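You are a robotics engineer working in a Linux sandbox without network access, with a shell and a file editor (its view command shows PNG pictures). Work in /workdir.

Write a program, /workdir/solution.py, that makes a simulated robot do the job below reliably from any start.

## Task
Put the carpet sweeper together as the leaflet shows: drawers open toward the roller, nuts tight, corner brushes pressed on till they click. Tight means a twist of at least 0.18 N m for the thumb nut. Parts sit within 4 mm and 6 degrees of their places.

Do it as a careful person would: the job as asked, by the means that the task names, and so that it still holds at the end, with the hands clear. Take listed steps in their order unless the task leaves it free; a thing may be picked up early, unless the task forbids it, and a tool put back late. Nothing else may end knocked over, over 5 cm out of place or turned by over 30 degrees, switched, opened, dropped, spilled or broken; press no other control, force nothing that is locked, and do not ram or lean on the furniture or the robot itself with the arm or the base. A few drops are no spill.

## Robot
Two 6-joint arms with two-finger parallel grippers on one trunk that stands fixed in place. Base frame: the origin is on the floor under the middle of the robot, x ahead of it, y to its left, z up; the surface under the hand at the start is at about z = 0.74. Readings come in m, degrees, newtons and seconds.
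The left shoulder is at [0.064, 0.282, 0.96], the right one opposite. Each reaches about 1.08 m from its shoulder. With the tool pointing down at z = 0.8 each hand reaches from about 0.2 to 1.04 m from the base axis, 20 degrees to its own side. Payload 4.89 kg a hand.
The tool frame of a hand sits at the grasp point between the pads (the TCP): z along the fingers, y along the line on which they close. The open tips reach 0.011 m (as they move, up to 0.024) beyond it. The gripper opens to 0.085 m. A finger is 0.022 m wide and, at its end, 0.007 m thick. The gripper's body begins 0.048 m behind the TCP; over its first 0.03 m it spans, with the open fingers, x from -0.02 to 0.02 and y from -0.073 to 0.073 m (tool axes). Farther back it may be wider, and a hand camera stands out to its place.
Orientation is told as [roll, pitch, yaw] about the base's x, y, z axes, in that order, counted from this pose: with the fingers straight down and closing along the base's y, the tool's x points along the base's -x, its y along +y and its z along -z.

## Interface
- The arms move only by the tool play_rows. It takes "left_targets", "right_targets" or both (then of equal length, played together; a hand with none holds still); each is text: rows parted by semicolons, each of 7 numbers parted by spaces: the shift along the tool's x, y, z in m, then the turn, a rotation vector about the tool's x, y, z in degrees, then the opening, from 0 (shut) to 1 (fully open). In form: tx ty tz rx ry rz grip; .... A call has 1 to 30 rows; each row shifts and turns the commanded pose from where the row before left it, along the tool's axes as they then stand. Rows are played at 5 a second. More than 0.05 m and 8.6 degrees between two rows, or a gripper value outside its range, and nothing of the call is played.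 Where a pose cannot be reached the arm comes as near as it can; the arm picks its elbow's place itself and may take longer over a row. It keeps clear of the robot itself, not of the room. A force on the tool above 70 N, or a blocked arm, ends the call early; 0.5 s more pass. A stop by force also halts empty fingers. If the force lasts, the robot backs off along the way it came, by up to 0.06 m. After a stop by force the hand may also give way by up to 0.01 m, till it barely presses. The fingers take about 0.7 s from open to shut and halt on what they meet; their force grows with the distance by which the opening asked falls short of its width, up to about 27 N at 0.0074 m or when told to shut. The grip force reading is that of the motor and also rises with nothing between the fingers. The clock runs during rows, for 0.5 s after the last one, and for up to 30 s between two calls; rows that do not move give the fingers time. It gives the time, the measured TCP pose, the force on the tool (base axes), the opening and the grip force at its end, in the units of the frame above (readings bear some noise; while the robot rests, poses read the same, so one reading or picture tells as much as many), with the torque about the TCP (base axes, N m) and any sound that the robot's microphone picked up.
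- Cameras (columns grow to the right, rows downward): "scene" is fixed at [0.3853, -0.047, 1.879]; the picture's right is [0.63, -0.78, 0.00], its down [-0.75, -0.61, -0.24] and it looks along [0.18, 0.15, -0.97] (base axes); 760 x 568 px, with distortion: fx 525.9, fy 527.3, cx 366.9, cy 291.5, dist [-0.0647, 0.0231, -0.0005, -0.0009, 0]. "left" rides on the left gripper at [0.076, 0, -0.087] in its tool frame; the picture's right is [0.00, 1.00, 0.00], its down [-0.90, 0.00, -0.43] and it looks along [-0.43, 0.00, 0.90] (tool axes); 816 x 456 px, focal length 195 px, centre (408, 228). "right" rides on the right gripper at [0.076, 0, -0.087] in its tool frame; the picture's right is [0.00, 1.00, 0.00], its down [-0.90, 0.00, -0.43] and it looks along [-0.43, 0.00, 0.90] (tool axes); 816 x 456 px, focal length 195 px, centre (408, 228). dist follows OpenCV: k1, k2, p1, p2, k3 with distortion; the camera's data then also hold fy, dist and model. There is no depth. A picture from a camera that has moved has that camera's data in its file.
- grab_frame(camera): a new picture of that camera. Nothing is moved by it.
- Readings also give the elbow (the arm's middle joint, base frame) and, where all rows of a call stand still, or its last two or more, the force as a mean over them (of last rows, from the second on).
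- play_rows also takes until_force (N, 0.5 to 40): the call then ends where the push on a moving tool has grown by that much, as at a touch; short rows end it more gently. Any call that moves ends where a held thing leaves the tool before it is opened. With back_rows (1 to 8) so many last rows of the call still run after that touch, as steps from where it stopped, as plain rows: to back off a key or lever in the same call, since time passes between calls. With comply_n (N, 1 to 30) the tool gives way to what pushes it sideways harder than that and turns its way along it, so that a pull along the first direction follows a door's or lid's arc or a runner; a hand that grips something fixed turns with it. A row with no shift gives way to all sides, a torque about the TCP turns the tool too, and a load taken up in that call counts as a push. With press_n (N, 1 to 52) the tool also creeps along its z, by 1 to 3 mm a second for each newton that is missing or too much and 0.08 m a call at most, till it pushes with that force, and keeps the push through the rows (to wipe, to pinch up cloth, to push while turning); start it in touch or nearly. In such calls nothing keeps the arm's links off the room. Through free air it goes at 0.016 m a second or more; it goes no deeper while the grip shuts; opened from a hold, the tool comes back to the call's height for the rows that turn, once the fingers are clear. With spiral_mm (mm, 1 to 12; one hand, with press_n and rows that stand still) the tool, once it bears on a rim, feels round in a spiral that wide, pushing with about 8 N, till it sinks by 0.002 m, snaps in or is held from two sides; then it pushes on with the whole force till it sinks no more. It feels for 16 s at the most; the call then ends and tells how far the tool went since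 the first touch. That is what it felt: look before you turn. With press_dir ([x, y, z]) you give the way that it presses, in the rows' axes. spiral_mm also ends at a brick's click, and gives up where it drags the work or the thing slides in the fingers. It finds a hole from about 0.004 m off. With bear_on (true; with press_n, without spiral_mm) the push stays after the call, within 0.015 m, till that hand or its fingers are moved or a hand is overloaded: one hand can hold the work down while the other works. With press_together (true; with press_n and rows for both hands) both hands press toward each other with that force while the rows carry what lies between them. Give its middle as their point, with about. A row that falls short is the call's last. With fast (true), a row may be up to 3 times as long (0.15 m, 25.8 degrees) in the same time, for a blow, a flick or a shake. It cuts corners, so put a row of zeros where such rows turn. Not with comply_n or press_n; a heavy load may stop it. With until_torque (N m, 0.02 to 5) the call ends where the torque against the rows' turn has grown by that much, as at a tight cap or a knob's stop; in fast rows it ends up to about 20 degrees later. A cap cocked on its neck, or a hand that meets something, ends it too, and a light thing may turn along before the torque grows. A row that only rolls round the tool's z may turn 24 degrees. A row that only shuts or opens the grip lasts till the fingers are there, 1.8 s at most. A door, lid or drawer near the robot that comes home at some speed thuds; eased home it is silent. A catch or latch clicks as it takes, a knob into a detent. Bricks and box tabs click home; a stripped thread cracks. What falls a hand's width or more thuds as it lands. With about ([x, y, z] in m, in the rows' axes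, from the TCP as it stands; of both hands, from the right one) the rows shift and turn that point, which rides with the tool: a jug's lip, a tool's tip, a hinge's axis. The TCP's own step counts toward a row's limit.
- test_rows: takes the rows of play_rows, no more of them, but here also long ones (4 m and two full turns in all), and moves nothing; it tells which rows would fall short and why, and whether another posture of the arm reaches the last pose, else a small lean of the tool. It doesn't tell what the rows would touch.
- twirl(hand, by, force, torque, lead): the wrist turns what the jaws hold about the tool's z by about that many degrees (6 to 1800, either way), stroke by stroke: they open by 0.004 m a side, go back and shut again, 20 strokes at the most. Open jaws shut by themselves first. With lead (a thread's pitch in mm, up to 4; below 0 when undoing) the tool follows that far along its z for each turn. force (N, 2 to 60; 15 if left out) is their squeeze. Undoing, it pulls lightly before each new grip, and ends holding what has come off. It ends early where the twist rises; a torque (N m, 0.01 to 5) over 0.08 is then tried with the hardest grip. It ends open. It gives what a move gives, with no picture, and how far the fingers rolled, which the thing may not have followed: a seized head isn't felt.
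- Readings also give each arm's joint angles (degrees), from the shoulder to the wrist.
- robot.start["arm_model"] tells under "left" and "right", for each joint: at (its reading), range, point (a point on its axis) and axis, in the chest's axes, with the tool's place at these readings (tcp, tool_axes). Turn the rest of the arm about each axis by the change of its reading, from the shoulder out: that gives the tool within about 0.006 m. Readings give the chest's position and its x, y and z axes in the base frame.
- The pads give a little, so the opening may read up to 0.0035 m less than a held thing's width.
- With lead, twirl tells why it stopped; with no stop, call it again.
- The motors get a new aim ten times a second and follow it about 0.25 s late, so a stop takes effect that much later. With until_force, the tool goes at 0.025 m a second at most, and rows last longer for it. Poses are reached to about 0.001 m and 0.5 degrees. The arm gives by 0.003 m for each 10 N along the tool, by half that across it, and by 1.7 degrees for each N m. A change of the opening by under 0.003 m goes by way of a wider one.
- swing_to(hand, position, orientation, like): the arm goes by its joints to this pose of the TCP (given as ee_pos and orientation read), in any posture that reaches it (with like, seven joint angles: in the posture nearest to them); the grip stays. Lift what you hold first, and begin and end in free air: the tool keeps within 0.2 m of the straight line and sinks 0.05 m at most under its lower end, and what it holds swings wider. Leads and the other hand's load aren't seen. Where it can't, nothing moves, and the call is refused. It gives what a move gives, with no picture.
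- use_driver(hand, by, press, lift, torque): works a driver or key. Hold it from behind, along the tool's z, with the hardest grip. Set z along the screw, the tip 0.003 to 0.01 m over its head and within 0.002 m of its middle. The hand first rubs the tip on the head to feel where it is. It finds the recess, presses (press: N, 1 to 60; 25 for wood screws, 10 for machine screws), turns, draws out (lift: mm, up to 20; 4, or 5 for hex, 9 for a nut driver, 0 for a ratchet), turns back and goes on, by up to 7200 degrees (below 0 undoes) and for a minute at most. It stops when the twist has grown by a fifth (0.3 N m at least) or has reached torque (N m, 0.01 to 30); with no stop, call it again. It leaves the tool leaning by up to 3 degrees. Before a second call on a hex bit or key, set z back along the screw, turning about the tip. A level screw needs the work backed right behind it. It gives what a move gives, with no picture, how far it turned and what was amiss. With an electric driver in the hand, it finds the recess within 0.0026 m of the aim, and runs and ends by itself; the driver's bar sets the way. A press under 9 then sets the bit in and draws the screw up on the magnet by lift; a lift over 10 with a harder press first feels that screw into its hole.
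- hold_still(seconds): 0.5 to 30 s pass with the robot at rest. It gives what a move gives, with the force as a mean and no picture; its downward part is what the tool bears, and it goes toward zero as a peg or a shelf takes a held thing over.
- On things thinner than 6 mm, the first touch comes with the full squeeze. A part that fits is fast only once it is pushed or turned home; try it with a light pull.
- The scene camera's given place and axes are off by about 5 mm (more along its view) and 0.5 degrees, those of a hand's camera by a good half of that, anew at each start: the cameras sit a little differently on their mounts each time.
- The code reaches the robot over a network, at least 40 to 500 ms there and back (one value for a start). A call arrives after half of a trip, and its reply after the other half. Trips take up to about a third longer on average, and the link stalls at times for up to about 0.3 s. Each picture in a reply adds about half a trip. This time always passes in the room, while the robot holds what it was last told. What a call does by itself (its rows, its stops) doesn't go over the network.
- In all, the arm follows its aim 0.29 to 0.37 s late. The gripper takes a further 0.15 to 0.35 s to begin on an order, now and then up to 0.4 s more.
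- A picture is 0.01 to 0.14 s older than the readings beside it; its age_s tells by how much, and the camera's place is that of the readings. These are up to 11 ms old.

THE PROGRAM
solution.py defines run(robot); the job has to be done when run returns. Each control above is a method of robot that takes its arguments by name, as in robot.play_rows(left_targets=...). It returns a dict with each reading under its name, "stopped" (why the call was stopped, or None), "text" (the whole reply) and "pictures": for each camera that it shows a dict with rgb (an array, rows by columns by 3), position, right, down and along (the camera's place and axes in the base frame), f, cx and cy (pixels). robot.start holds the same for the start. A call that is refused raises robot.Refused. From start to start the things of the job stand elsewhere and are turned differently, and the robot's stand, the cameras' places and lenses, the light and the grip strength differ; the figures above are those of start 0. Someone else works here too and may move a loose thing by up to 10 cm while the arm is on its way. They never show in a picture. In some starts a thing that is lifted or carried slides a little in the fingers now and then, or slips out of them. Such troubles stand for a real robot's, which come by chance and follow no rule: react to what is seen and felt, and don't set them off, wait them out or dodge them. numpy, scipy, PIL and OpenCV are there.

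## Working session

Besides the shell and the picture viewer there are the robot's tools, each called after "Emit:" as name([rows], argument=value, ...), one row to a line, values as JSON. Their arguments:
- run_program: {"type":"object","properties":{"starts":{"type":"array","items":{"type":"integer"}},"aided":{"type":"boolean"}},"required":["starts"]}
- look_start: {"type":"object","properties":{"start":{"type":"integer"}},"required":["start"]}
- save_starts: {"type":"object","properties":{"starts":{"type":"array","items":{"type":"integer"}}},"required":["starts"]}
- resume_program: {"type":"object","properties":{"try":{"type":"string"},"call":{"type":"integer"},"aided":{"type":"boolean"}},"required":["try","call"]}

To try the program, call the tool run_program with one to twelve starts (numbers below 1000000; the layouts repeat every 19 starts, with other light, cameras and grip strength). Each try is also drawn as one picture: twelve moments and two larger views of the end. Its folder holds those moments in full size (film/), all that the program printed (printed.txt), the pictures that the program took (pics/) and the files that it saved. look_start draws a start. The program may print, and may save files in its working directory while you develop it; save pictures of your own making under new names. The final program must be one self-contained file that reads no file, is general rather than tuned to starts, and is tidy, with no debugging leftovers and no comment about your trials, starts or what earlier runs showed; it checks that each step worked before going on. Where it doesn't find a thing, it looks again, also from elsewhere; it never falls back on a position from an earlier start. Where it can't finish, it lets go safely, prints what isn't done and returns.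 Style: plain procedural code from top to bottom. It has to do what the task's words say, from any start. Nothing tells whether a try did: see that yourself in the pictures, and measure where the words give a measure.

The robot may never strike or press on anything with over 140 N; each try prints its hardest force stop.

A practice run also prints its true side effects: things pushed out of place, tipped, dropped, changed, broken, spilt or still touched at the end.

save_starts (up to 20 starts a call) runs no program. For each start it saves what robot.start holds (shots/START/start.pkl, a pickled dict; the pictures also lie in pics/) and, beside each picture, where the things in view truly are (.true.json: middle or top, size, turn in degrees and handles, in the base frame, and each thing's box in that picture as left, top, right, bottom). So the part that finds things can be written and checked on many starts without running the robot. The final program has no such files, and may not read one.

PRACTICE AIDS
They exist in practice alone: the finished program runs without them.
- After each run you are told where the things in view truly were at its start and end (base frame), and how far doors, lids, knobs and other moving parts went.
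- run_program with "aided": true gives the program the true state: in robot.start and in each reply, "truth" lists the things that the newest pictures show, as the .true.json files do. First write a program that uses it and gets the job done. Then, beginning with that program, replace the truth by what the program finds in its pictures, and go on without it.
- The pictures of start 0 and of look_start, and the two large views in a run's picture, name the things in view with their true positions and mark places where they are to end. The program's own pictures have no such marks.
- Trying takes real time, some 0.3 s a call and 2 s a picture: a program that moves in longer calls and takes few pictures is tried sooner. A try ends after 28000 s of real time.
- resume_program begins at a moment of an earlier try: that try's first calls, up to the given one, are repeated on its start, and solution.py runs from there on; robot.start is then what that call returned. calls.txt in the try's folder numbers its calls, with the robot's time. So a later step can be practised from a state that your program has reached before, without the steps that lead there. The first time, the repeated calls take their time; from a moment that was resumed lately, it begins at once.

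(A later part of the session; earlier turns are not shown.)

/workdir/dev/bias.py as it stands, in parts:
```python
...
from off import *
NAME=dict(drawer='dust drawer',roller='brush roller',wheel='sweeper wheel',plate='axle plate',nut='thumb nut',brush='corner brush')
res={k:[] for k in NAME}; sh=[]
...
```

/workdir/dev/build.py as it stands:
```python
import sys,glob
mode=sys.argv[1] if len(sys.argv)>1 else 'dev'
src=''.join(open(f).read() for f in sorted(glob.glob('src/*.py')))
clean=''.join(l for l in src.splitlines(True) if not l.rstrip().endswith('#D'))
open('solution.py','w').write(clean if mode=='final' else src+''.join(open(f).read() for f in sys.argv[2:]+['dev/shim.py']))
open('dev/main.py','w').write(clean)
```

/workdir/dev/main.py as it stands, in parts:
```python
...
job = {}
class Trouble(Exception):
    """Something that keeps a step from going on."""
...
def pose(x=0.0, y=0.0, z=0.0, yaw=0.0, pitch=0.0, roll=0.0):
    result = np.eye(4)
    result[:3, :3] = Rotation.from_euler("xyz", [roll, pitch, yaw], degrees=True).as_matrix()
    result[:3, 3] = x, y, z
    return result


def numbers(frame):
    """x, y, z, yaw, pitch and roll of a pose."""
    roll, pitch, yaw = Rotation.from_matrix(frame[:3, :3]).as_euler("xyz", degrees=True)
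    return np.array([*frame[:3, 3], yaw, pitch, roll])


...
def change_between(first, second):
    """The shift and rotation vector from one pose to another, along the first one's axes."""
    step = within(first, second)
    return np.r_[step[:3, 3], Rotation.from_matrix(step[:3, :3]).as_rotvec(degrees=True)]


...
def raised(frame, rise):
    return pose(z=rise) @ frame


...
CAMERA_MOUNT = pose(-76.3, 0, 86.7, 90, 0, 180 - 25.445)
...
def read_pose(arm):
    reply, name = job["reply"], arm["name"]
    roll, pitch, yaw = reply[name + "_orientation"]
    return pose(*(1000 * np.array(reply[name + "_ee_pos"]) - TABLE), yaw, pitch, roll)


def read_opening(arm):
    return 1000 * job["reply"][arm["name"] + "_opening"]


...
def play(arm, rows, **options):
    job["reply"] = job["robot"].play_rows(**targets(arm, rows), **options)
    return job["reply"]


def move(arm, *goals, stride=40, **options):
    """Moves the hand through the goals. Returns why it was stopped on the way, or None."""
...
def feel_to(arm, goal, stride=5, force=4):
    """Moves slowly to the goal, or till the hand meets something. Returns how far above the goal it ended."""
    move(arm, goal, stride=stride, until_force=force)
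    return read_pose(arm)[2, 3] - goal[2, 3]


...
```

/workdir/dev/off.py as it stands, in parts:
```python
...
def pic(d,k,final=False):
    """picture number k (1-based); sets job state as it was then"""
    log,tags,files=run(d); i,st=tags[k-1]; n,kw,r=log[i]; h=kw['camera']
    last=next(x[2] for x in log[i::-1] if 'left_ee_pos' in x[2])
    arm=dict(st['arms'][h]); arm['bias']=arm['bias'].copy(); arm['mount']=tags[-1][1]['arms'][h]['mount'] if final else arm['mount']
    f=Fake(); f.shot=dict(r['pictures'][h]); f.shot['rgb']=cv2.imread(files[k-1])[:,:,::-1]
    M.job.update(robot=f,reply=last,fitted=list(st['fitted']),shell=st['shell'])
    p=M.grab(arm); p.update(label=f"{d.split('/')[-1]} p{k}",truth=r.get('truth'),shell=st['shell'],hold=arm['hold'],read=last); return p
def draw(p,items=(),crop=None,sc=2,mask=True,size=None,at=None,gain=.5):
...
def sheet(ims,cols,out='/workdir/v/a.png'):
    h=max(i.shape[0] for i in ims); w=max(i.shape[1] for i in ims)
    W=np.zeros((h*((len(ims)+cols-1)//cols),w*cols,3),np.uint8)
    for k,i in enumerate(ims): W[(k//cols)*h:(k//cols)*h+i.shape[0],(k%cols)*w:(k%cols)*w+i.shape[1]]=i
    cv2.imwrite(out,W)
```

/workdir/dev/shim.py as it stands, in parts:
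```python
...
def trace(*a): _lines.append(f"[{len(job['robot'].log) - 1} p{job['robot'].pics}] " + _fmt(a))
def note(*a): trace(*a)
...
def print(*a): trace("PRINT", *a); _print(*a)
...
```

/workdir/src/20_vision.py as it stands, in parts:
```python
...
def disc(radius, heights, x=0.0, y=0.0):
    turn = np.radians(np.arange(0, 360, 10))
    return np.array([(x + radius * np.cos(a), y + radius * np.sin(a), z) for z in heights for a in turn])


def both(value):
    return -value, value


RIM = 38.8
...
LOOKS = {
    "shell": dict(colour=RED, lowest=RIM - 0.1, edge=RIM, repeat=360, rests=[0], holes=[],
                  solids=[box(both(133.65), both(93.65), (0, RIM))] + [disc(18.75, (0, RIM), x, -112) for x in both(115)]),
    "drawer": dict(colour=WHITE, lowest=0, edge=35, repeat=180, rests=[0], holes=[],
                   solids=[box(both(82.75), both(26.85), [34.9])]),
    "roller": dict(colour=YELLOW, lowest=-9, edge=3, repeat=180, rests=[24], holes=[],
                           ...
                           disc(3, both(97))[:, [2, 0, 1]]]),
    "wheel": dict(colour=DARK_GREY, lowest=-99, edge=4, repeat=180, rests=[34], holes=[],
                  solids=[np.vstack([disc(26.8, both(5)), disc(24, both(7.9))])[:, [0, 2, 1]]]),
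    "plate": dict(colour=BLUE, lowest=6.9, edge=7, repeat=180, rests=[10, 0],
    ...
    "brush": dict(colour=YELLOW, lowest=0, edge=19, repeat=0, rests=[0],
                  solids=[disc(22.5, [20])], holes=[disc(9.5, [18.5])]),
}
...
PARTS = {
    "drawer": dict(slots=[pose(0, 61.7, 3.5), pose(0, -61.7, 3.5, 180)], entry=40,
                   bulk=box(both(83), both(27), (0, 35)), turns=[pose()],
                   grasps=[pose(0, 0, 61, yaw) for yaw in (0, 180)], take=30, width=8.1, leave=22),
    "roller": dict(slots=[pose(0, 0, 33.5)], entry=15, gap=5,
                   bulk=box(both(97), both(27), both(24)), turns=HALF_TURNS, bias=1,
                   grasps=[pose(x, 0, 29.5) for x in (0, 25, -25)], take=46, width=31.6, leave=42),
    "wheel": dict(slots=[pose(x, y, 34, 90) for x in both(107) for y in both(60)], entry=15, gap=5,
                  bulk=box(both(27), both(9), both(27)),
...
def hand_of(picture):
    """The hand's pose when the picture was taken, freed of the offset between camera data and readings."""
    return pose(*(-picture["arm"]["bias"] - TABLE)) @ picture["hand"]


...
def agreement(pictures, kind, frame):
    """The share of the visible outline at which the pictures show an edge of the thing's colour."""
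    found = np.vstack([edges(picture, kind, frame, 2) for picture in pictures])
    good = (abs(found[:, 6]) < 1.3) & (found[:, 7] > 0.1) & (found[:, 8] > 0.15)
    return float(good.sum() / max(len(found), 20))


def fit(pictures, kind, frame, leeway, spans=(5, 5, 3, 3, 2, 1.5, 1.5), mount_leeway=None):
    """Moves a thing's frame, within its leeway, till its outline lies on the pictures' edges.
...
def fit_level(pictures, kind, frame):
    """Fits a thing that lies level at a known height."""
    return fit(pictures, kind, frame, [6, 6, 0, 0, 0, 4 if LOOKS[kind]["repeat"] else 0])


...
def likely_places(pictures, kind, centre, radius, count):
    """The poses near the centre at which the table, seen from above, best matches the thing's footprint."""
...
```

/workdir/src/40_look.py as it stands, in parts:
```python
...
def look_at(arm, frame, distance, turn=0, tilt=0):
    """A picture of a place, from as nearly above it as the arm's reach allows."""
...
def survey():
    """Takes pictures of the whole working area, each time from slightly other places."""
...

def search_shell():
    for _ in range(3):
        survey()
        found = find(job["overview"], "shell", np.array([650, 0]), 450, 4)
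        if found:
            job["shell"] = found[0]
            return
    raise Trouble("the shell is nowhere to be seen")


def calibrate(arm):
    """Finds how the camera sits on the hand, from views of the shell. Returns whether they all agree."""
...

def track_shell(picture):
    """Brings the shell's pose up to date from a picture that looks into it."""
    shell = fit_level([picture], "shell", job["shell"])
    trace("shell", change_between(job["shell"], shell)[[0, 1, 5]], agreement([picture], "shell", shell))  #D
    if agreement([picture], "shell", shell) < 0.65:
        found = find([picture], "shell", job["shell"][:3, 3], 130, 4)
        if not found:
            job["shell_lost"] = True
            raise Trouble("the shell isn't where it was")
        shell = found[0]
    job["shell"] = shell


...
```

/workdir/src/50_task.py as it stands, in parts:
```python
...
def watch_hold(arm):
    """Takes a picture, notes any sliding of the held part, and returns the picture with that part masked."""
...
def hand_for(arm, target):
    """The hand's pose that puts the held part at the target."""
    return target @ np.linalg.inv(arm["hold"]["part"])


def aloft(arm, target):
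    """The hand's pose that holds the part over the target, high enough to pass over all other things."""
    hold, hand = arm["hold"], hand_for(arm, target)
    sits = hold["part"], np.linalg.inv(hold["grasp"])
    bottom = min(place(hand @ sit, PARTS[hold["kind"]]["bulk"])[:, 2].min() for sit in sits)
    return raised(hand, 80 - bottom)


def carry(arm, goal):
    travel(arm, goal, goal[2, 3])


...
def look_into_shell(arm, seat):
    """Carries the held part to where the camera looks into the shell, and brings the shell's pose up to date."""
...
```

View /workdir/v/a.png

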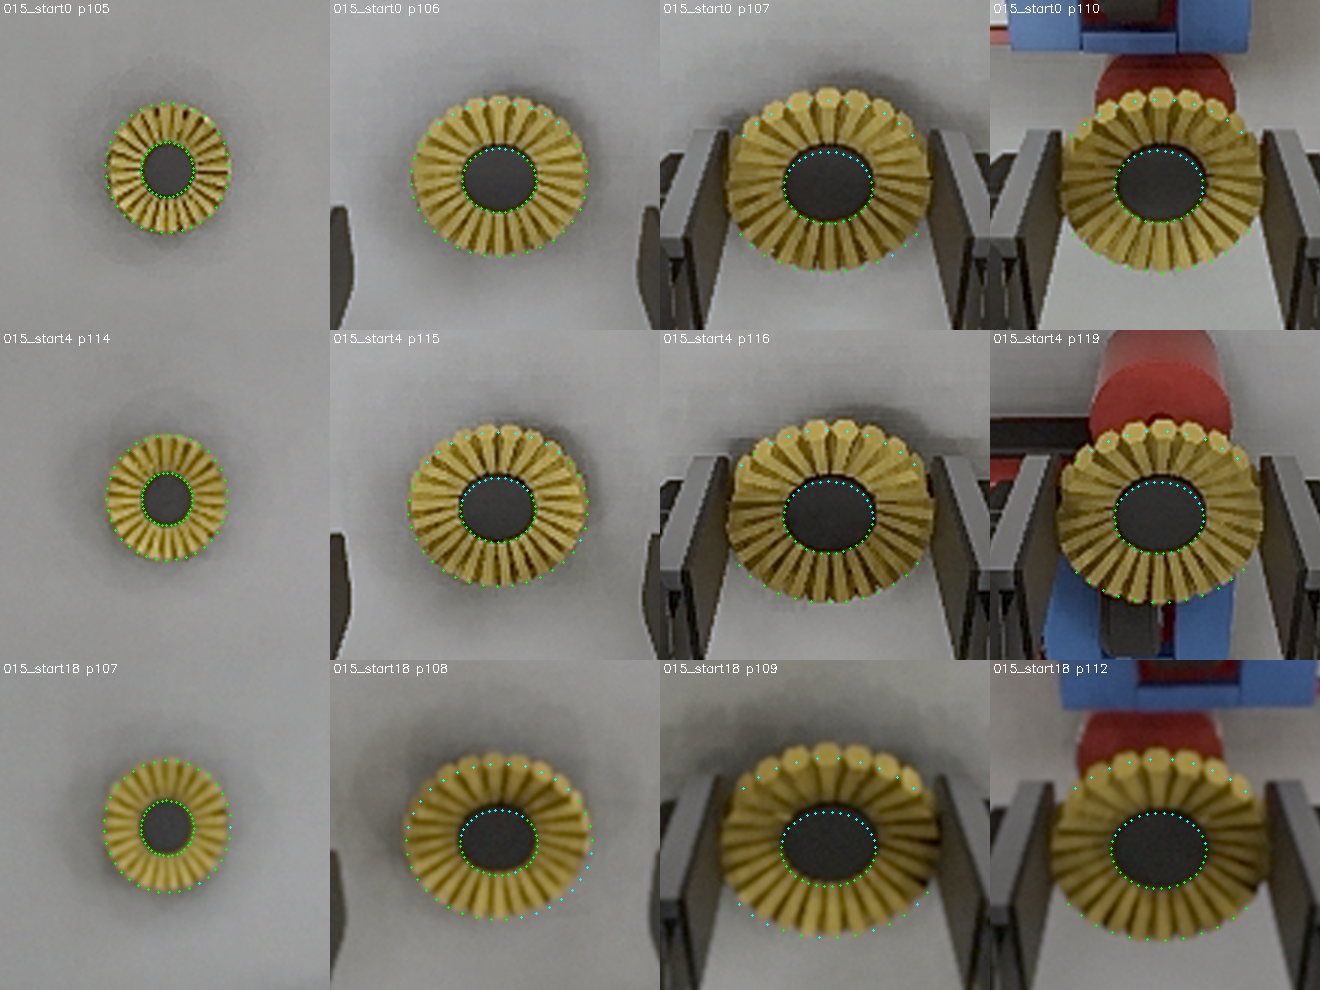

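```bash
cd /workdir/dev && cat > t.py <<'EOF'
from off import *
import re
from scipy.optimize import least_squares
def collect(kind,name,zc):
    S=[]
    for s in (0,3,4,5,13,18,9,10):
        d=f'015_start{s}'; L=open(f'/workdir/runs/{d}/trace.txt').read()
        ks=sorted({int(k) for k in re.findall(r' p(\d+)\] (?:confirm|close look) '+kind,L)})
        for k in ks:
            p=pic(d,k); H=M.hand_of(p)
            cs=[(1000*np.array(t['centre'])-M.TABLE,t) for t in p['truth'] if t['name']==name]
            c,t=min(cs,key=lambda c:np.linalg.norm(c[0][:2]-H[:2,3]))
            if c[2]>zc+3: continue
            S.append((p,M.pose(c[0],c[1],M.LOOKS[kind]['rests'][0],t['yaw']+90*(kind=='wheel'))))
    return S
def report(kind,S):
    out=[]
    for p,F in S:
        G=M.fit_level([p],kind,F); H=M.hand_of(p)
        out.append(np.r_[(G-F)[:3,3]@H[:3,:3],H[2,3],M.agreement([p],kind,G)])
    out=np.array(out)
    for lo,hi in ((0,45),(45,110),(110,400)) if kind=='brush' else ((0,80),(80,120),(120,400)):
        o=out[(out[:,3]>lo)&(out[:,3]<=hi)]
        if len(o): print('  hand z',lo,hi,len(o),'bias',o[:,:2].mean(0),'std',o[:,:2].std(0),'agree',o[:,4].mean().round(2),o[:,4].min().round(2))
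S=collect('brush','corner brush',11)
report('brush',S)
def model(v): M.LOOKS['brush'].update(solids=[np.vstack([M.disc(v[0],[v[1]]),M.disc(v[0],[v[2]])])],holes=[M.disc(v[3],[v[4],v[5]])])
for v in ((22.2,16,20,9.6,16,18.5),(22,15.5,20.5,9.8,15.5,18.3),(22.2,16.5,20,9.8,16.5,18.3),(22,16,20,9.8,16,18.3),(21.8,15.5,20,9.8,16,18.3)):
    model(v); print(v); report('brush',S)
S=collect('wheel','sweeper wheel',34); print('wheel'); report('wheel',S)
EOF
python3 t.py
```

```text
  hand z 0 45 12 bias [-1.62 -0.06] std [0.31 0.36] agree 0.74 0.59
  hand z 45 110 12 bias [-1.22 -0.07] std [0.42 0.27] agree 0.94 0.82
  hand z 110 400 12 bias [-0.25  0.  ] std [0.38 0.39] agree 1.0 0.96
(22.2, 16, 20, 9.6, 16, 18.5)
  hand z 0 45 12 bias [-0.41 -0.04] std [0.29 0.4 ] agree 0.99 0.92
  hand z 45 110 12 bias [-0.31 -0.08] std [0.43 0.27] agree 1.0 0.99
  hand z 110 400 12 bias [-0.18 -0.01] std [0.41 0.4 ] agree 1.0 0.99
(22, 15.5, 20.5, 9.8, 15.5, 18.3)
  hand z 0 45 12 bias [-0.3  -0.02] std [0.29 0.42] agree 0.98 0.92
  hand z 45 110 12 bias [-0.3  -0.11] std [0.44 0.28] agree 0.99 0.95
  hand z 110 400 12 bias [-0.2  -0.04] std [0.45 0.4 ] agree 1.0 1.0
(22.2, 16.5, 20, 9.8, 16.5, 18.3)
  hand z 0 45 12 bias [-0.51 -0.04] std [0.29 0.41] agree 0.99 0.94
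  hand z 45 110 12 bias [-0.39 -0.1 ] std [0.42 0.27] agree 1.0 0.99
  hand z 110 400 12 bias [-0.17 -0.03] std [0.42 0.4 ] agree 1.0 1.0
(22, 16, 20, 9.8, 16, 18.3)
  hand z 0 45 12 bias [-0.34 -0.04] std [0.29 0.41] agree 0.99 0.94
  hand z 45 110 12 bias [-0.28 -0.11] std [0.42 0.27] agree 1.0 0.99
  hand z 110 400 12 bias [-0.14 -0.04] std [0.45 0.4 ] agree 1.0 0.99
(21.8, 15.5, 20, 9.8, 16, 18.3)
  hand z 0 45 12 bias [-0.3  -0.04] std [0.28 0.42] agree 0.99 0.9
  hand z 45 110 12 bias [-0.22 -0.12] std [0.42 0.27] agree 0.98 0.95
  hand z 110 400 12 bias [-0.16 -0.04] std [0.47 0.41] agree 0.99 0.95
wheel
  hand z 0 80 32 bias [-0.7  -0.64] std [1.39 1.89] agree 0.22 0.08
  hand z 80 120 32 bias [-0.77 -0.55] std [1.91 1.97] agree 0.24 0.09
  hand z 120 400 33 bias [ 1.97 -0.35] std [1.87 2.19] agree 0.36 0.19
```

```bash
cd /workdir/dev && sed -i "s/t\['yaw'\]+90\*(kind=='wheel')/t['yaw']/" t.py && python3 - <<'EOF'
src=open('t.py').read()
src=src[:src.index("S=collect('brush'")]
exec(src)
S=collect('wheel','sweeper wheel',34); print('wheel'); report('wheel',S)
for a,b,c,d in ((26.8,5,24,7.9),(27,5,24,7.9),(27.2,5,24.5,7.9),(26.8,6,25,7.9),(27.4,5,24,7.9)):
    M.LOOKS['wheel']['solids']=[np.vstack([M.disc(a, M.both(b)), M.disc(c, M.both(d))])[:, [0, 2, 1]]]; print(a,b,c,d); report('wheel',S)
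ims=[draw(p,[('wheel',F)],sc=3,size=(110,110),at=F[:3,3],mask=False) for p,F in S[:3]+S[36:39]+S[60:62]]
sheet(ims,4)
EOF
```

```text
wheel
  hand z 0 80 32 bias [-0.45 -0.  ] std [0.46 0.41] agree 0.87 0.75
  hand z 80 120 32 bias [-0.4   0.04] std [0.37 0.35] agree 0.96 0.88
  hand z 120 400 33 bias [-0.28  0.03] std [0.35 0.38] agree 0.98 0.85
26.8 5 24 7.9
  hand z 0 80 32 bias [-0.45 -0.  ] std [0.46 0.41] agree 0.87 0.75
  hand z 80 120 32 bias [-0.4   0.04] std [0.37 0.35] agree 0.96 0.88
  hand z 120 400 33 bias [-0.28  0.03] std [0.35 0.38] agree 0.98 0.85
27 5 24 7.9
  hand z 0 80 32 bias [-0.57  0.07] std [0.49 0.45] agree 0.86 0.72
  hand z 80 120 32 bias [-0.41  0.04] std [0.37 0.35] agree 0.96 0.88
  hand z 120 400 33 bias [-0.29  0.03] std [0.33 0.38] agree 0.98 0.85
27.2 5 24.5 7.9
  hand z 0 80 32 bias [-0.36  0.09] std [0.5  0.47] agree 0.85 0.64
  hand z 80 120 32 bias [-0.31  0.04] std [0.36 0.35] agree 0.96 0.9
  hand z 120 400 33 bias [-0.25  0.04] std [0.33 0.38] agree 0.98 0.83
26.8 6 25 7.9
  hand z 0 80 32 bias [-0.23  0.12] std [0.49 0.48] agree 0.89 0.73
  hand z 80 120 32 bias [-0.32  0.05] std [0.35 0.36] agree 0.96 0.86
  hand z 120 400 33 bias [-0.25  0.04] std [0.34 0.38] agree 0.98 0.86
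27.4 5 24 7.9
  hand z 0 80 32 bias [-0.8   0.22] std [0.49 0.69] agree 0.75 0.62
  hand z 80 120 32 bias [-0.26  0.04] std [0.4  0.35] agree 0.95 0.81
  hand z 120 400 33 bias [-0.37  0.04] std [0.34 0.37] agree 0.98 0.86
```

View /workdir/v/a.png

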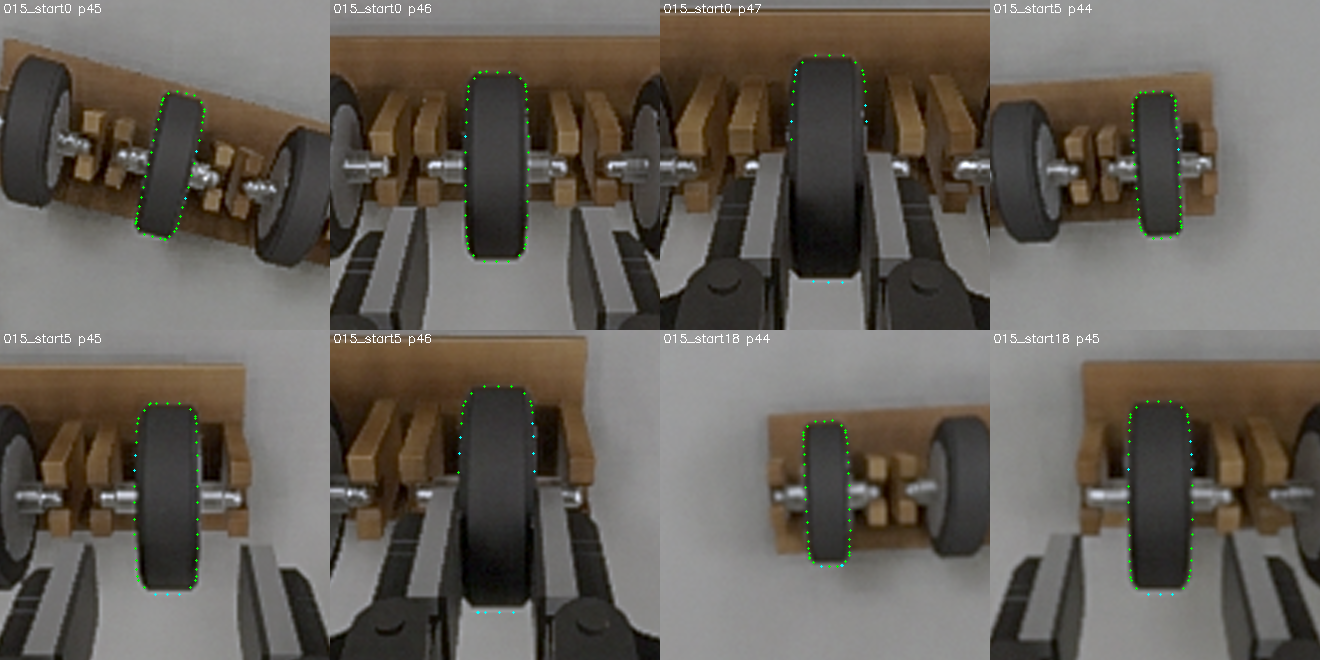

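```bash
cd /workdir/dev && python3 - <<'EOF'
src=open('t.py').read()
src=src[:src.index("S=collect('brush'")]
exec(src)
S=collect('wheel','sweeper wheel',34)
for a,b,c,d in ((26,5.5,24,7.9),(26,6.5,24.5,7.9),(26.2,6,24.5,8),(25.8,6.5,24.5,8),(26.4,6,24.5,8)):
    M.LOOKS['wheel']['solids']=[np.vstack([M.disc(a, M.both(b)), M.disc(c, M.both(d))])[:, [0, 2, 1]]]; print(a,b,c,d); report('wheel',S)
EOF
```

```text
26 5.5 24 7.9
  hand z 0 80 32 bias [-1.01 -0.01] std [0.54 0.41] agree 0.73 0.58
  hand z 80 120 32 bias [-0.58  0.04] std [0.54 0.35] agree 0.92 0.83
  hand z 120 400 33 bias [-0.42  0.03] std [0.39 0.38] agree 0.98 0.88
26 6.5 24.5 7.9
  hand z 0 80 32 bias [-0.5   0.01] std [0.5 0.4] agree 0.82 0.68
  hand z 80 120 32 bias [-0.45  0.04] std [0.39 0.35] agree 0.96 0.89
  hand z 120 400 33 bias [-0.3   0.04] std [0.36 0.37] agree 0.98 0.84
26.2 6 24.5 8
  hand z 0 80 32 bias [-0.45  0.01] std [0.49 0.41] agree 0.87 0.74
  hand z 80 120 32 bias [-0.35  0.05] std [0.4  0.35] agree 0.96 0.86
  hand z 120 400 33 bias [-0.3   0.05] std [0.36 0.37] agree 0.98 0.82
25.8 6.5 24.5 8
  hand z 0 80 32 bias [-0.46  0.03] std [0.51 0.41] agree 0.73 0.58
  hand z 80 120 32 bias [-0.37  0.05] std [0.41 0.35] agree 0.94 0.86
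  hand z 120 400 33 bias [-0.31  0.04] std [0.36 0.36] agree 0.97 0.83
26.4 6 24.5 8
  hand z 0 80 32 bias [-0.37  0.03] std [0.46 0.41] agree 0.88 0.75
  hand z 80 120 32 bias [-0.37  0.05] std [0.38 0.36] agree 0.96 0.86
  hand z 120 400 33 bias [-0.28  0.05] std [0.35 0.37] agree 0.97 0.82
```

```bash
cd /workdir && python3 - <<'EOF'
import re
p='src/20_vision.py'; s=open(p).read()
s=s.replace('''repeat=180, rests=[34], holes=[],
                  solids=[np.vstack([disc(26.8, both(5)), disc(24, both(7.9))])[:, [0, 2, 1]]]),''','''repeat=180, rests=[33.6], holes=[],
                  solids=[np.vstack([disc(26.6, both(6)), disc(24.8, both(7.9))])[:, [0, 2, 1]]]),''')
s=s.replace('''solids=[disc(22.5, [20])], holes=[disc(9.5, [18.5])]),''','''solids=[disc(22, (15.5, 20))], holes=[disc(9.8, (15.5, 18.2))]),''')
s=s.replace("slots=[pose(x, y, 34, 90) for","slots=[pose(x, y, 33.6, 90) for")
open(p,'w').write(s)
p='src/40_look.py'; s=open(p).read()
old=s[s.index("def search_shell():"):s.index("def track_shell(")]
new='''def calibrate(arm, shell):
    """Finds how the camera sits on the hand, from views of the shell. Returns the shell's pose if they all agree."""
    views = (-95, 18, 200), (-80, -12, 200), (0, 0, 165), (0, -15, 220), (80, -12, 200), (95, 18, 200)
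    pictures = [look_at(arm, raised(shell, RIM), distance, turn, tilt) for turn, tilt, distance in views]
    arm["mount"] = CAMERA_MOUNT
    shell = fit(pictures, "shell", shell, [8, 8, 0, 0, 0, 3], (10, 10, 6, 6, 4, 3, 2, 2, 1.5, 1.5),
                mount_leeway=[3, 3, 3, 0.6, 0.6, 0.6])
    note("calibrated", arm["name"], numbers(shell)[:4], change_between(CAMERA_MOUNT, arm["mount"]), np.array([agreement([p], "shell", shell) for p in pictures]))  #D
    if min(agreement([picture], "shell", shell) for picture in pictures) > 0.7:
        return shell
    arm["mount"] = CAMERA_MOUNT
    return None


def search_shell():
    """Finds the shell, and with it the places of both cameras."""
    for attempt in range(4):
        survey()
        for shell in likely_places(job["overview"], "shell", np.array([650, 0]), 450, 1 + attempt // 2):
            for arm in job["arms"][::-1]:
                shell = calibrate(arm, shell) if shell is not None else None
            if shell is not None:
                job["shell"] = shell
                return
    raise Trouble("the shell is nowhere to be seen")


'''
s=s.replace(old,new); open(p,'w').write(s)
p='src/50_task.py'; s=open(p).read()
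s=s.replace('''    search_shell()
    for arm in job["arms"][::-1]:
        for attempt in range(3):
            if calibrate(arm):
                break
            search_shell()
''','''    search_shell()
''')
open(p,'w').write(s)
EOF
cat > dev/exp3.py <<'EOF'

# ---- experiment: ways of seating wheels and brushes
for _k in ("drawer", "roller", "plate", "nut"): PARTS[_k]["slots"] = []
_n = {"wheel": 0, "brush": 0}
def _down(arm): return list(np.round(-read_pose(arm)[2, :3] * [-1, 1, -1], 4))
def _state(tag, arm, target):
    r = job["reply"]
    note(tag, change_between(target, read_pose(arm) @ arm["hold"]["part"]), "F", np.array(r[arm["name"] + "_ft_force"]), "t %.1f" % r["time"], "w %.1f" % read_opening(arm), r["stopped"], [l for l in r["text"].split("\n") if "spiral" in l or "sank" in l or "felt" in l or "press" in l])
def lower_into(arm, seat):
    kind = arm["hold"]["kind"]; rules = PARTS[kind]; _n[kind] += 1
    look_into_shell(arm, seat)
    carry(arm, aloft(arm, job["shell"] @ seat))
    target = job["shell"] @ seat
    if kind == "wheel":
        trials = [("creep", 0, 0), ("spiral", 1.3, 0), ("comply", -1.3, 0), ("spiral", 0, 2.2)] if _n[kind] % 2 else [("comply", 1.3, 0), ("spiral", -1.3, -2), ("creep", 0, 0), ("spiral", 0, 0)]
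    else:
        trials = [("spiral", 1.5, 0)] if _n[kind] % 2 else [("spiral", 0, -1.5)]
    for i, (how, x, y) in enumerate(trials):
        aim = target @ pose(x, y)
        feel_to(arm, raised(hand_for(arm, aim), rules["entry"]))
        picture = watch_hold(arm)
        note("TRIAL", kind, how, x, y, "shell moved", change_between(job["shell"], fit_level([picture], "shell", job["shell"]))[[0, 1, 5]])
        if how == "creep":
            feel_to(arm, raised(hand_for(arm, aim), 9.5)); _state(" before", arm, target)
            play(arm, [np.zeros(6)] * 2, press_n=4, press_dir=_down(arm))
        else:
            feel_to(arm, raised(hand_for(arm, aim), -5), stride=1.5); _state(" before", arm, target)
            if how == "spiral": play(arm, [np.zeros(6)] * 2, press_n=8, spiral_mm=3, press_dir=_down(arm))
            else: play(arm, [np.zeros(6)] * 6, press_n=8, comply_n=1, press_dir=_down(arm))
        _state(" after", arm, target)
        arm["aim"] = read_pose(arm)
        if i + 1 < len(trials): move(arm, raised(hand_for(arm, aim), rules["entry"]), stride=10)
    if kind == "brush":
        watch_hold(arm)
EOF
python3 dev/build.py dev dev/exp3.py && python3 -c "import solution" && python3 - <<'EOF'
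import sys; sys.path.insert(0,'/workdir/dev')
from off import *
for s in (2,7,9,13):
    P=[pic(f'015_start{s}',k) for k in range(1,9)]
    print(s,[M.numbers(f)[:4] for f in M.likely_places(P,'shell',np.array([650,0]),450,2)],[ (t['centre'],t['yaw']) for p in P for t in p['truth'] if t['name']=='sweeper shell'][:1])
EOF
```

```text
2 [array([647., -18.,   0., -88.]), array([614., -21.,   0.,  92.])] [([0.656, -0.02, 0.768], -89.0)]
7 [array([806., -15.,   0., -92.]), array([773., -15.,   0.,  88.])] [([0.818, -0.014, 0.768], -91.0)]
9 [array([596.,  33.,   0., -92.]), array([563.,  36.,   0.,  88.])] [([0.608, 0.034, 0.768], -91.0)]
13 [array([425., -39.,   0.,   0.]), array([425., -72.,   0., 180.])] [([0.425, -0.032, 0.768], 0.0)]
```

Emit:
run_program(starts=[2,5,6,8,9,11,12,13], aided=true)

```text
start 2: the program ran to its end; ended at 874 s after 639 calls; force stops 0; side effects: none; picture: runs/016_start2/film.png
truly, at the start (base frame, m): sweeper shell middle [0.656, -0.02, 0.768], turned -89.0 degrees; brush roller middle [0.5, 0.252, 0.765], turned -19.0 degrees; sweeper wheel middle [0.793, 0.371, 0.774], turned 177.0 degrees; sweeper wheel middle [0.79, 0.319, 0.774], turned 177.0 degrees; sweeper wheel middle [0.788, 0.267, 0.774], turned 177.0 degrees; sweeper wheel middle [0.785, 0.215, 0.774], turned 177.0 degrees; dust drawer middle [0.615, 0.264, 0.764], turned 81.0 degrees; axle plate middle [0.7, -0.295, 0.753], turned 0.0 degrees; dust drawer middle [0.703, 0.267, 0.764], turned -90.0 degrees; axle plate middle [0.79, -0.295, 0.753], turned 0.0 degrees; thumb nut middle [0.491, -0.34, 0.746], turned -80.0 degrees; corner brush middle [0.436, -0.163, 0.751], turned 106.0 degrees; thumb nut middle [0.627, -0.238, 0.746],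 turned -161.0 degrees; corner brush middle [0.589, -0.32, 0.751], turned 0.0 degrees; plate rest middle [0.745, -0.295, 0.745], turned -90.0 degrees; white plug middle [0.567, -0.489, 0.745], turned 0.0 degrees
truly, at the end (base frame, m): sweeper shell middle [0.645, -0.016, 0.768], turned -89.0 degrees; brush roller middle [0.5, 0.252, 0.765], turned -19.0 degrees; sweeper wheel middle [0.577, -0.121, 0.775], turned 146.0 degrees; sweeper wheel middle [0.697, -0.12, 0.774], turned -180.0 degrees; sweeper wheel middle [0.573, 0.091, 0.774], turned -178.0 degrees; sweeper wheel middle [0.692, 0.093, 0.774], turned -179.0 degrees; dust drawer middle [0.615, 0.264, 0.764], turned 81.0 degrees; axle plate middle [0.7, -0.295, 0.753], turned 0.0 degrees; dust drawer middle [0.703, 0.267, 0.764], turned -90.0 degrees; axle plate middle [0.79, -0.295, 0.753], turned 0.0 degrees; thumb nut middle [0.491, -0.34, 0.746], turned -80.0 degrees; corner brush middle [0.52, 0.097, 0.79], turned 107.0 degrees; thumb nut middle [0.627, -0.238, 0.746], turned -161.0 degrees; corner brush middle [0.519, 0.096, 0.811], turned 16.0 degrees; blue plug middle [0.52, -0.517, 0.746], turned 0.0 degrees; white plug middle [0.567, -0.489, 0.745], turned 0.0 degrees
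Trying again: the brush slipped out of the fingers.
Trying again: no further brush is to be seen.
Trying again: no further brush is to be seen.
Trying again: no further brush is to be seen.
Trying again: no further brush is to be seen.
Stopped: no further brush is to be seen.
Not fitted: 1 x brush

start 5: the program ran to its end; ended at 558 s after 300 calls; force stops 0; side effects: none; picture: runs/016_start5/film.png
truly, at the start (base frame, m): sweeper shell middle [0.751, -0.133, 0.768], turned -90.0 degrees; brush roller middle [0.533, 0.14, 0.765], turned 24.0 degrees; sweeper wheel middle [0.896, 0.238, 0.774], turned -180.0 degrees; sweeper wheel middle [0.896, 0.186, 0.774], turned -180.0 degrees; sweeper wheel middle [0.896, 0.134, 0.774], turned -180.0 degrees; sweeper wheel middle [0.896, 0.082, 0.774], turned -180.0 degrees; dust drawer middle [0.701, 0.163, 0.764], turned -64.0 degrees; axle plate middle [0.783, -0.396, 0.753], turned 0.0 degrees; dust drawer middle [0.813, 0.165, 0.764], turned -90.0 degrees; axle plate middle [0.873, -0.396, 0.753], turned 0.0 degrees; thumb nut middle [0.548, -0.533, 0.746], turned -165.0 degrees; corner brush middle [0.658, -0.476, 0.751], turned -36.0 degrees; thumb nut middle [0.699, -0.345, 0.746], turned -47.0 degrees; corner brush middle [0.556, -0.154, 0.751], turned 40.0 degrees; wheel cradle middle [0.895, 0.16, 0.759], turned -90.0 degrees; blue plug middle [0.62, -0.617, 0.746], turned 0.0 degrees
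truly, at the end (base frame, m): sweeper shell middle [0.743, -0.122, 0.768], turned -90.0 degrees; brush roller middle [0.533, 0.14, 0.765], turned 24.0 degrees; sweeper wheel middle [0.673, -0.225, 0.775], turned 100.0 degrees; sweeper wheel middle [0.673, -0.014, 0.774], turned -180.0 degrees; sweeper wheel middle [0.793, -0.014, 0.774], turned -179.0 degrees; sweeper wheel middle [0.794, -0.229, 0.774], turned -180.0 degrees; dust drawer middle [0.701, 0.163, 0.764], turned -64.0 degrees; axle plate middle [0.783, -0.396, 0.753], turned 0.0 degrees; dust drawer middle [0.813, 0.165, 0.764], turned -90.0 degrees; axle plate middle [0.873, -0.396, 0.753], turned 0.0 degrees; thumb nut middle [0.548, -0.533, 0.746], turned -165.0 degrees; corner brush middle [0.621, -0.237, 0.79], turned -21.0 degrees; thumb nut middle [0.699, -0.345, 0.746], turned -47.0 degrees; corner brush middle [0.62, -0.007, 0.79], turned -7.0 degrees; blue plug middle [0.62, -0.617, 0.746], turned 0.0 degrees; white plug middle [0.667, -0.589, 0.745], turned 0.0 degrees
The sweeper is put together.

start 6: the program ran to its end; ended at 945 s after 635 calls; force stops 0; side effects: none; picture: runs/016_start6/film.png
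truly, at the start (base frame, m): sweeper shell middle [0.775, -0.031, 0.768], turned -91.0 degrees; brush roller middle [0.692, 0.235, 0.765], turned 11.0 degrees; sweeper wheel middle [0.888, 0.336, 0.774], turned -179.0 degrees; sweeper wheel middle [0.889, 0.284, 0.774], turned -179.0 degrees; sweeper wheel middle [0.89, 0.232, 0.774], turned -179.0 degrees; sweeper wheel middle [0.89, 0.18, 0.774], turned -179.0 degrees; dust drawer middle [0.56, 0.079, 0.764], turned -101.0 degrees; axle plate middle [0.78, -0.327, 0.753], turned 1.0 degrees; dust drawer middle [0.807, 0.25, 0.764], turned -90.0 degrees; axle plate middle [0.87, -0.326, 0.753], turned 1.0 degrees; thumb nut middle [0.646, -0.366, 0.746], turned 56.0 degrees; corner brush middle [0.546, -0.179, 0.751], turned -80.0 degrees; thumb nut middle [0.542, -0.048, 0.746], turned 16.0 degrees; corner brush middle [0.501, -0.257, 0.751], turned 38.0 degrees; plate rest middle [0.825, -0.327, 0.745], turned -89.0 degrees; white plug middle [0.667, -0.489, 0.745], turned 0.0 degrees
truly, at the end (base frame, m): sweeper shell middle [0.764, -0.023, 0.768], turned -90.0 degrees; brush roller middle [0.692, 0.235, 0.765], turned 11.0 degrees; sweeper wheel middle [0.695, 0.085, 0.774], turned 180.0 degrees; sweeper wheel middle [0.813, -0.13, 0.774], turned 180.0 degrees; sweeper wheel middle [0.694, -0.13, 0.774], turned 180.0 degrees; sweeper wheel middle [0.814, 0.084, 0.774], turned 179.0 degrees; dust drawer middle [0.56, 0.079, 0.764], turned -101.0 degrees; axle plate middle [0.78, -0.327, 0.753], turned 1.0 degrees; dust drawer middle [0.807, 0.25, 0.764], turned -90.0 degrees; axle plate middle [0.87, -0.326, 0.753], turned 1.0 degrees; thumb nut middle [0.646, -0.366, 0.746], turned 56.0 degrees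; corner brush middle [0.642, 0.093, 0.79], turned -78.0 degrees; thumb nut middle [0.542, -0.048, 0.746], turned 16.0 degrees; corner brush middle [0.641, -0.137, 0.79], turned 45.0 degrees; blue plug middle [0.62, -0.517, 0.746], turned 0.0 degrees; white plug middle [0.667, -0.489, 0.745], turned 0.0 degrees
Trying again: the brush slipped out of the fingers.
Trying again: no further brush is to be seen.
Trying again: no further brush is to be seen.
Trying again: no further brush is to be seen.
Trying again: no further brush is to be seen.
Stopped: no further brush is to be seen.
Not fitted: 1 x brush

start 8: the program ran to its end; ended at 480 s after 304 calls; force stops 0; side effects: none; picture: runs/016_start8/film.png
truly, at the start (base frame, m): sweeper shell middle [0.636, 0.029, 0.768], turned -92.0 degrees; brush roller middle [0.488, 0.318, 0.765], turned 7.0 degrees; sweeper wheel middle [0.796, 0.388, 0.774], turned -180.0 degrees; sweeper wheel middle [0.796, 0.336, 0.774], turned -180.0 degrees; sweeper wheel middle [0.796, 0.284, 0.774], turned -180.0 degrees; sweeper wheel middle [0.796, 0.232, 0.774], turned -180.0 degrees; dust drawer middle [0.604, 0.354, 0.764], turned -72.0 degrees; axle plate middle [0.696, -0.259, 0.753], turned 3.0 degrees; dust drawer middle [0.709, 0.307, 0.764], turned -85.0 degrees; axle plate middle [0.786, -0.254, 0.753], turned 3.0 degrees; thumb nut middle [0.511, -0.252, 0.746], turned 4.0 degrees; corner brush middle [0.352, -0.137, 0.751], turned 123.0 degrees; thumb nut middle [0.616, -0.23, 0.746], turned 4.0 degrees; corner brush middle [0.466, -0.171, 0.751], turned -10.0 degrees; plate rest middle [0.741, -0.256, 0.745], turned -87.0 degrees; white plug middle [0.567, -0.439, 0.745], turned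 0.0 degrees
truly, at the end (base frame, m): sweeper shell middle [0.629, 0.029, 0.768], turned -91.0 degrees; brush roller middle [0.488, 0.318, 0.765], turned 7.0 degrees; sweeper wheel middle [0.68, 0.133, 0.775], turned -151.0 degrees; sweeper wheel middle [0.56, 0.139, 0.774], turned 180.0 degrees; sweeper wheel middle [0.678, -0.075, 0.775], turned 150.0 degrees; sweeper wheel middle [0.558, -0.073, 0.775], turned 150.0 degrees; dust drawer middle [0.604, 0.354, 0.764], turned -72.0 degrees; axle plate middle [0.696, -0.259, 0.753], turned 3.0 degrees; dust drawer middle [0.709, 0.307, 0.764], turned -85.0 degrees; axle plate middle [0.786, -0.254, 0.753], turned 3.0 degrees; thumb nut middle [0.511, -0.252, 0.746], turned 4.0 degrees; corner brush middle [0.506, -0.084, 0.79], turned 76.0 degrees; thumb nut middle [0.616, -0.23, 0.746], turned 4.0 degrees; corner brush middle [0.508, 0.146, 0.79], turned 36.0 degrees; blue plug middle [0.52, -0.467, 0.746], turned 0.0 degrees; white plug middle [0.567, -0.439, 0.745], turned 0.0 degrees
The sweeper is put together.

start 9: the program ran to its end; ended at 463 s after 300 calls; force stops 0; side effects: none; picture: runs/016_start9/film.png
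truly, at the start (base frame, m): sweeper shell middle [0.608, 0.034, 0.768], turned -91.0 degrees; brush roller middle [0.494, 0.323, 0.765], turned 23.0 degrees; sweeper wheel middle [0.764, 0.449, 0.774], turned 170.0 degrees; sweeper wheel middle [0.755, 0.397, 0.774], turned 170.0 degrees; sweeper wheel middle [0.747, 0.346, 0.774], turned 170.0 degrees; sweeper wheel middle [0.738, 0.295, 0.774], turned 170.0 degrees; dust drawer middle [0.629, 0.335, 0.764], turned -76.0 degrees; axle plate middle [0.706, -0.281, 0.753], turned -11.0 degrees; dust drawer middle [0.893, 0.442, 0.764], turned 62.0 degrees; axle plate middle [0.795, -0.298, 0.753], turned -11.0 degrees; thumb nut middle [0.605, -0.383, 0.746], turned 88.0 degrees; corner brush middle [0.505, -0.372, 0.751], turned -82.0 degrees; thumb nut middle [0.578, -0.22, 0.746], turned 23.0 degrees; corner brush middle [0.516, -0.246, 0.751], turned 94.0 degrees; wheel cradle middle [0.75, 0.372, 0.759], turned -100.0 degrees; plate rest middle [0.75, -0.289, 0.745], turned -101.0 degrees
truly, at the end (base frame, m): sweeper shell middle [0.594, 0.034, 0.768], turned -91.0 degrees; brush roller middle [0.494, 0.323, 0.765], turned 23.0 degrees; sweeper wheel middle [0.645, 0.141, 0.774], turned 179.0 degrees; sweeper wheel middle [0.526, 0.142, 0.774], turned 179.0 degrees; sweeper wheel middle [0.523, -0.068, 0.775], turned 150.0 degrees; sweeper wheel middle [0.643, -0.073, 0.774], turned 180.0 degrees; dust drawer middle [0.629, 0.335, 0.764], turned -76.0 degrees; axle plate middle [0.706, -0.281, 0.753], turned -11.0 degrees; dust drawer middle [0.893, 0.442, 0.764], turned 62.0 degrees; axle plate middle [0.795, -0.298, 0.753], turned -11.0 degrees; thumb nut middle [0.605, -0.383, 0.746], turned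 88.0 degrees; corner brush middle [0.47, -0.079, 0.79], turned -69.0 degrees; thumb nut middle [0.578, -0.22, 0.746], turned 23.0 degrees; corner brush middle [0.474, 0.151, 0.79], turned 94.0 degrees; blue plug middle [0.52, -0.467, 0.746], turned 0.0 degrees; white plug middle [0.567, -0.439, 0.745], turned 0.0 degrees
The sweeper is put together.

start 11: the program ran to its end; ended at 455 s after 300 calls; force stops 0; side effects: none; picture: runs/016_start11/film.png
truly, at the start (base frame, m): sweeper shell middle [0.704, -0.074, 0.768], turned -86.0 degrees; brush roller middle [0.595, 0.223, 0.765], turned -2.0 degrees; sweeper wheel middle [0.846, 0.288, 0.774], turned -180.0 degrees; sweeper wheel middle [0.846, 0.236, 0.774], turned 180.0 degrees; sweeper wheel middle [0.846, 0.184, 0.774], turned 180.0 degrees; sweeper wheel middle [0.846, 0.132, 0.774], turned -180.0 degrees; dust drawer middle [0.672, 0.203, 0.764], turned -90.0 degrees; axle plate middle [0.75, -0.345, 0.753], turned 0.0 degrees; dust drawer middle [0.76, 0.207, 0.764], turned -93.0 degrees; axle plate middle [0.84, -0.345, 0.753], turned 0.0 degrees; thumb nut middle [0.515, -0.07, 0.746], turned -106.0 degrees; corner brush middle [0.609, -0.339, 0.751], turned 77.0 degrees; thumb nut middle [0.691, -0.503, 0.746], turned -79.0 degrees; corner brush middle [0.494, -0.357, 0.751], turned 151.0 degrees; plate rest middle [0.795, -0.345, 0.745], turned -90.0 degrees; white plug middle [0.617, -0.539, 0.745], turned 0.0 degrees
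truly, at the end (base frame, m): sweeper shell middle [0.69, -0.068, 0.768], turned -86.0 degrees; brush roller middle [0.595, 0.223, 0.765], turned -2.0 degrees; sweeper wheel middle [0.747, -0.172, 0.776], turned -88.0 degrees; sweeper wheel middle [0.627, -0.176, 0.775], turned 155.0 degrees; sweeper wheel middle [0.612, 0.034, 0.774], turned -176.0 degrees; sweeper wheel middle [0.732, 0.043, 0.774], turned -176.0 degrees; dust drawer middle [0.672, 0.203, 0.764], turned -90.0 degrees; axle plate middle [0.75, -0.345, 0.753], turned 0.0 degrees; dust drawer middle [0.76, 0.207, 0.764], turned -93.0 degrees; axle plate middle [0.84, -0.345, 0.753], turned 0.0 degrees; thumb nut middle [0.515, -0.07, 0.746], turned -106.0 degrees; corner brush middle [0.576, -0.191, 0.79], turned 97.0 degrees; thumb nut middle [0.691, -0.503, 0.746], turned -79.0 degrees; corner brush middle [0.559, 0.038, 0.79], turned 155.0 degrees; blue plug middle [0.57, -0.567, 0.746], turned 0.0 degrees; white plug middle [0.617, -0.539, 0.745], turned 0.0 degrees
The sweeper is put together.

start 12: the program ran to its end; ended at 484 s after 304 calls; force stops 0; side effects: none; picture: runs/016_start12/film.png
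truly, at the start (base frame, m): sweeper shell middle [0.711, 0.029, 0.768], turned -90.0 degrees; brush roller middle [0.494, 0.282, 0.765], turned 9.0 degrees; sweeper wheel middle [0.853, 0.439, 0.774], turned -179.0 degrees; sweeper wheel middle [0.853, 0.387, 0.774], turned -179.0 degrees; sweeper wheel middle [0.854, 0.335, 0.774], turned -179.0 degrees; sweeper wheel middle [0.854, 0.283, 0.774], turned -179.0 degrees; dust drawer middle [0.622, 0.347, 0.764], turned -92.0 degrees; axle plate middle [0.711, -0.283, 0.753], turned 3.0 degrees; dust drawer middle [0.737, 0.307, 0.764], turned -101.0 degrees; axle plate middle [0.801, -0.278, 0.753], turned 3.0 degrees; thumb nut middle [0.417, -0.048, 0.746], turned -106.0 degrees; corner brush middle [0.581, -0.175, 0.751], turned 164.0 degrees; thumb nut middle [0.593, -0.345, 0.746], turned -147.0 degrees; corner brush middle [0.395, -0.227, 0.751], turned -26.0 degrees; plate rest middle [0.756, -0.28, 0.745], turned -87.0 degrees; keeper bar middle [0.7, 0.707, 0.748], turned -90.0 degrees
truly, at the end (base frame, m): sweeper shell middle [0.703, 0.032, 0.768], turned -91.0 degrees; brush roller middle [0.494, 0.282, 0.765], turned 9.0 degrees; sweeper wheel middle [0.751, -0.075, 0.774], turned 179.0 degrees; sweeper wheel middle [0.631, -0.071, 0.774], turned 179.0 degrees; sweeper wheel middle [0.635, 0.14, 0.774], turned 179.0 degrees; sweeper wheel middle [0.756, 0.14, 0.774], turned 179.0 degrees; dust drawer middle [0.622, 0.347, 0.764], turned -92.0 degrees; axle plate middle [0.711, -0.283, 0.753], turned 3.0 degrees; dust drawer middle [0.737, 0.307, 0.764], turned -101.0 degrees; axle plate middle [0.801, -0.278, 0.753], turned 3.0 degrees; thumb nut middle [0.417, -0.048, 0.746], turned -106.0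 degrees; corner brush middle [0.579, -0.08, 0.79], turned 150.0 degrees; thumb nut middle [0.593, -0.345, 0.746], turned -147.0 degrees; corner brush middle [0.583, 0.15, 0.79], turned -15.0 degrees; blue plug middle [0.57, -0.467, 0.746], turned 0.0 degrees; white plug middle [0.617, -0.439, 0.745], turned 0.0 degrees
The sweeper is put together.

start 13: the program ran to its end; ended at 928 s after 635 calls; force stops 0; side effects: none; picture: runs/016_start13/film.png
truly, at the start (base frame, m): sweeper shell middle [0.425, -0.032, 0.768], turned 0.0 degrees; brush roller middle [0.518, 0.266, 0.765], turned -12.0 degrees; sweeper wheel middle [0.835, 0.34, 0.774], turned -168.0 degrees; sweeper wheel middle [0.846, 0.289, 0.774], turned -168.0 degrees; sweeper wheel middle [0.856, 0.238, 0.774], turned -168.0 degrees; sweeper wheel middle [0.867, 0.187, 0.774], turned -168.0 degrees; dust drawer middle [0.618, 0.364, 0.764], turned -98.0 degrees; axle plate middle [0.653, -0.268, 0.753], turned -7.0 degrees; dust drawer middle [0.693, 0.141, 0.764], turned 63.0 degrees; axle plate middle [0.742, -0.28, 0.753], turned -7.0 degrees; thumb nut middle [0.429, -0.318, 0.746], turned 51.0 degrees; corner brush middle [0.484, -0.228, 0.751], turned -173.0 degrees; thumb nut middle [0.786, -0.006, 0.746], turned 31.0 degrees; corner brush middle [0.545, -0.365, 0.751], turned 1.0 degrees; plate rest middle [0.698, -0.274, 0.745], turned -97.0 degrees; sweeper leaflet middle [0.941, -0.073, 0.873], turned -91.0 degrees
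truly, at the end (base frame, m): sweeper shell middle [0.421, -0.025, 0.768], turned 0.0 degrees; brush roller middle [0.518, 0.266, 0.765], turned -12.0 degrees; sweeper wheel middle [0.313, 0.024, 0.774], turned 90.0 degrees; sweeper wheel middle [0.317, -0.096, 0.775], turned 60.0 degrees; sweeper wheel middle [0.528, -0.096, 0.774], turned 89.0 degrees; sweeper wheel middle [0.527, 0.025, 0.774], turned 91.0 degrees; dust drawer middle [0.618, 0.364, 0.764], turned -98.0 degrees; axle plate middle [0.653, -0.268, 0.753], turned -7.0 degrees; dust drawer middle [0.693, 0.141, 0.764], turned 63.0 degrees; axle plate middle [0.742, -0.28, 0.753], turned -7.0 degrees; thumb nut middle [0.429, -0.318, 0.746], turned 51.0 degrees; corner brush middle [0.305, -0.149, 0.811], turned 159.0 degrees; thumb nut middle [0.786, -0.006, 0.746], turned 31.0 degrees; corner brush middle [0.306, -0.148, 0.79], turned 105.0 degrees; blue plug middle [0.52, -0.517, 0.746], turned 0.0 degrees; white plug middle [0.567, -0.489, 0.745], turned 0.0 degrees
Trying again: the brush slipped out of the fingers.
Trying again: no further brush is to be seen.
Trying again: no further brush is to be seen.
Trying again: no further brush is to be seen.
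Trying again: no further brush is to be seen.
Stopped: no further brush is to be seen.
Not fitted: 1 x brush
```

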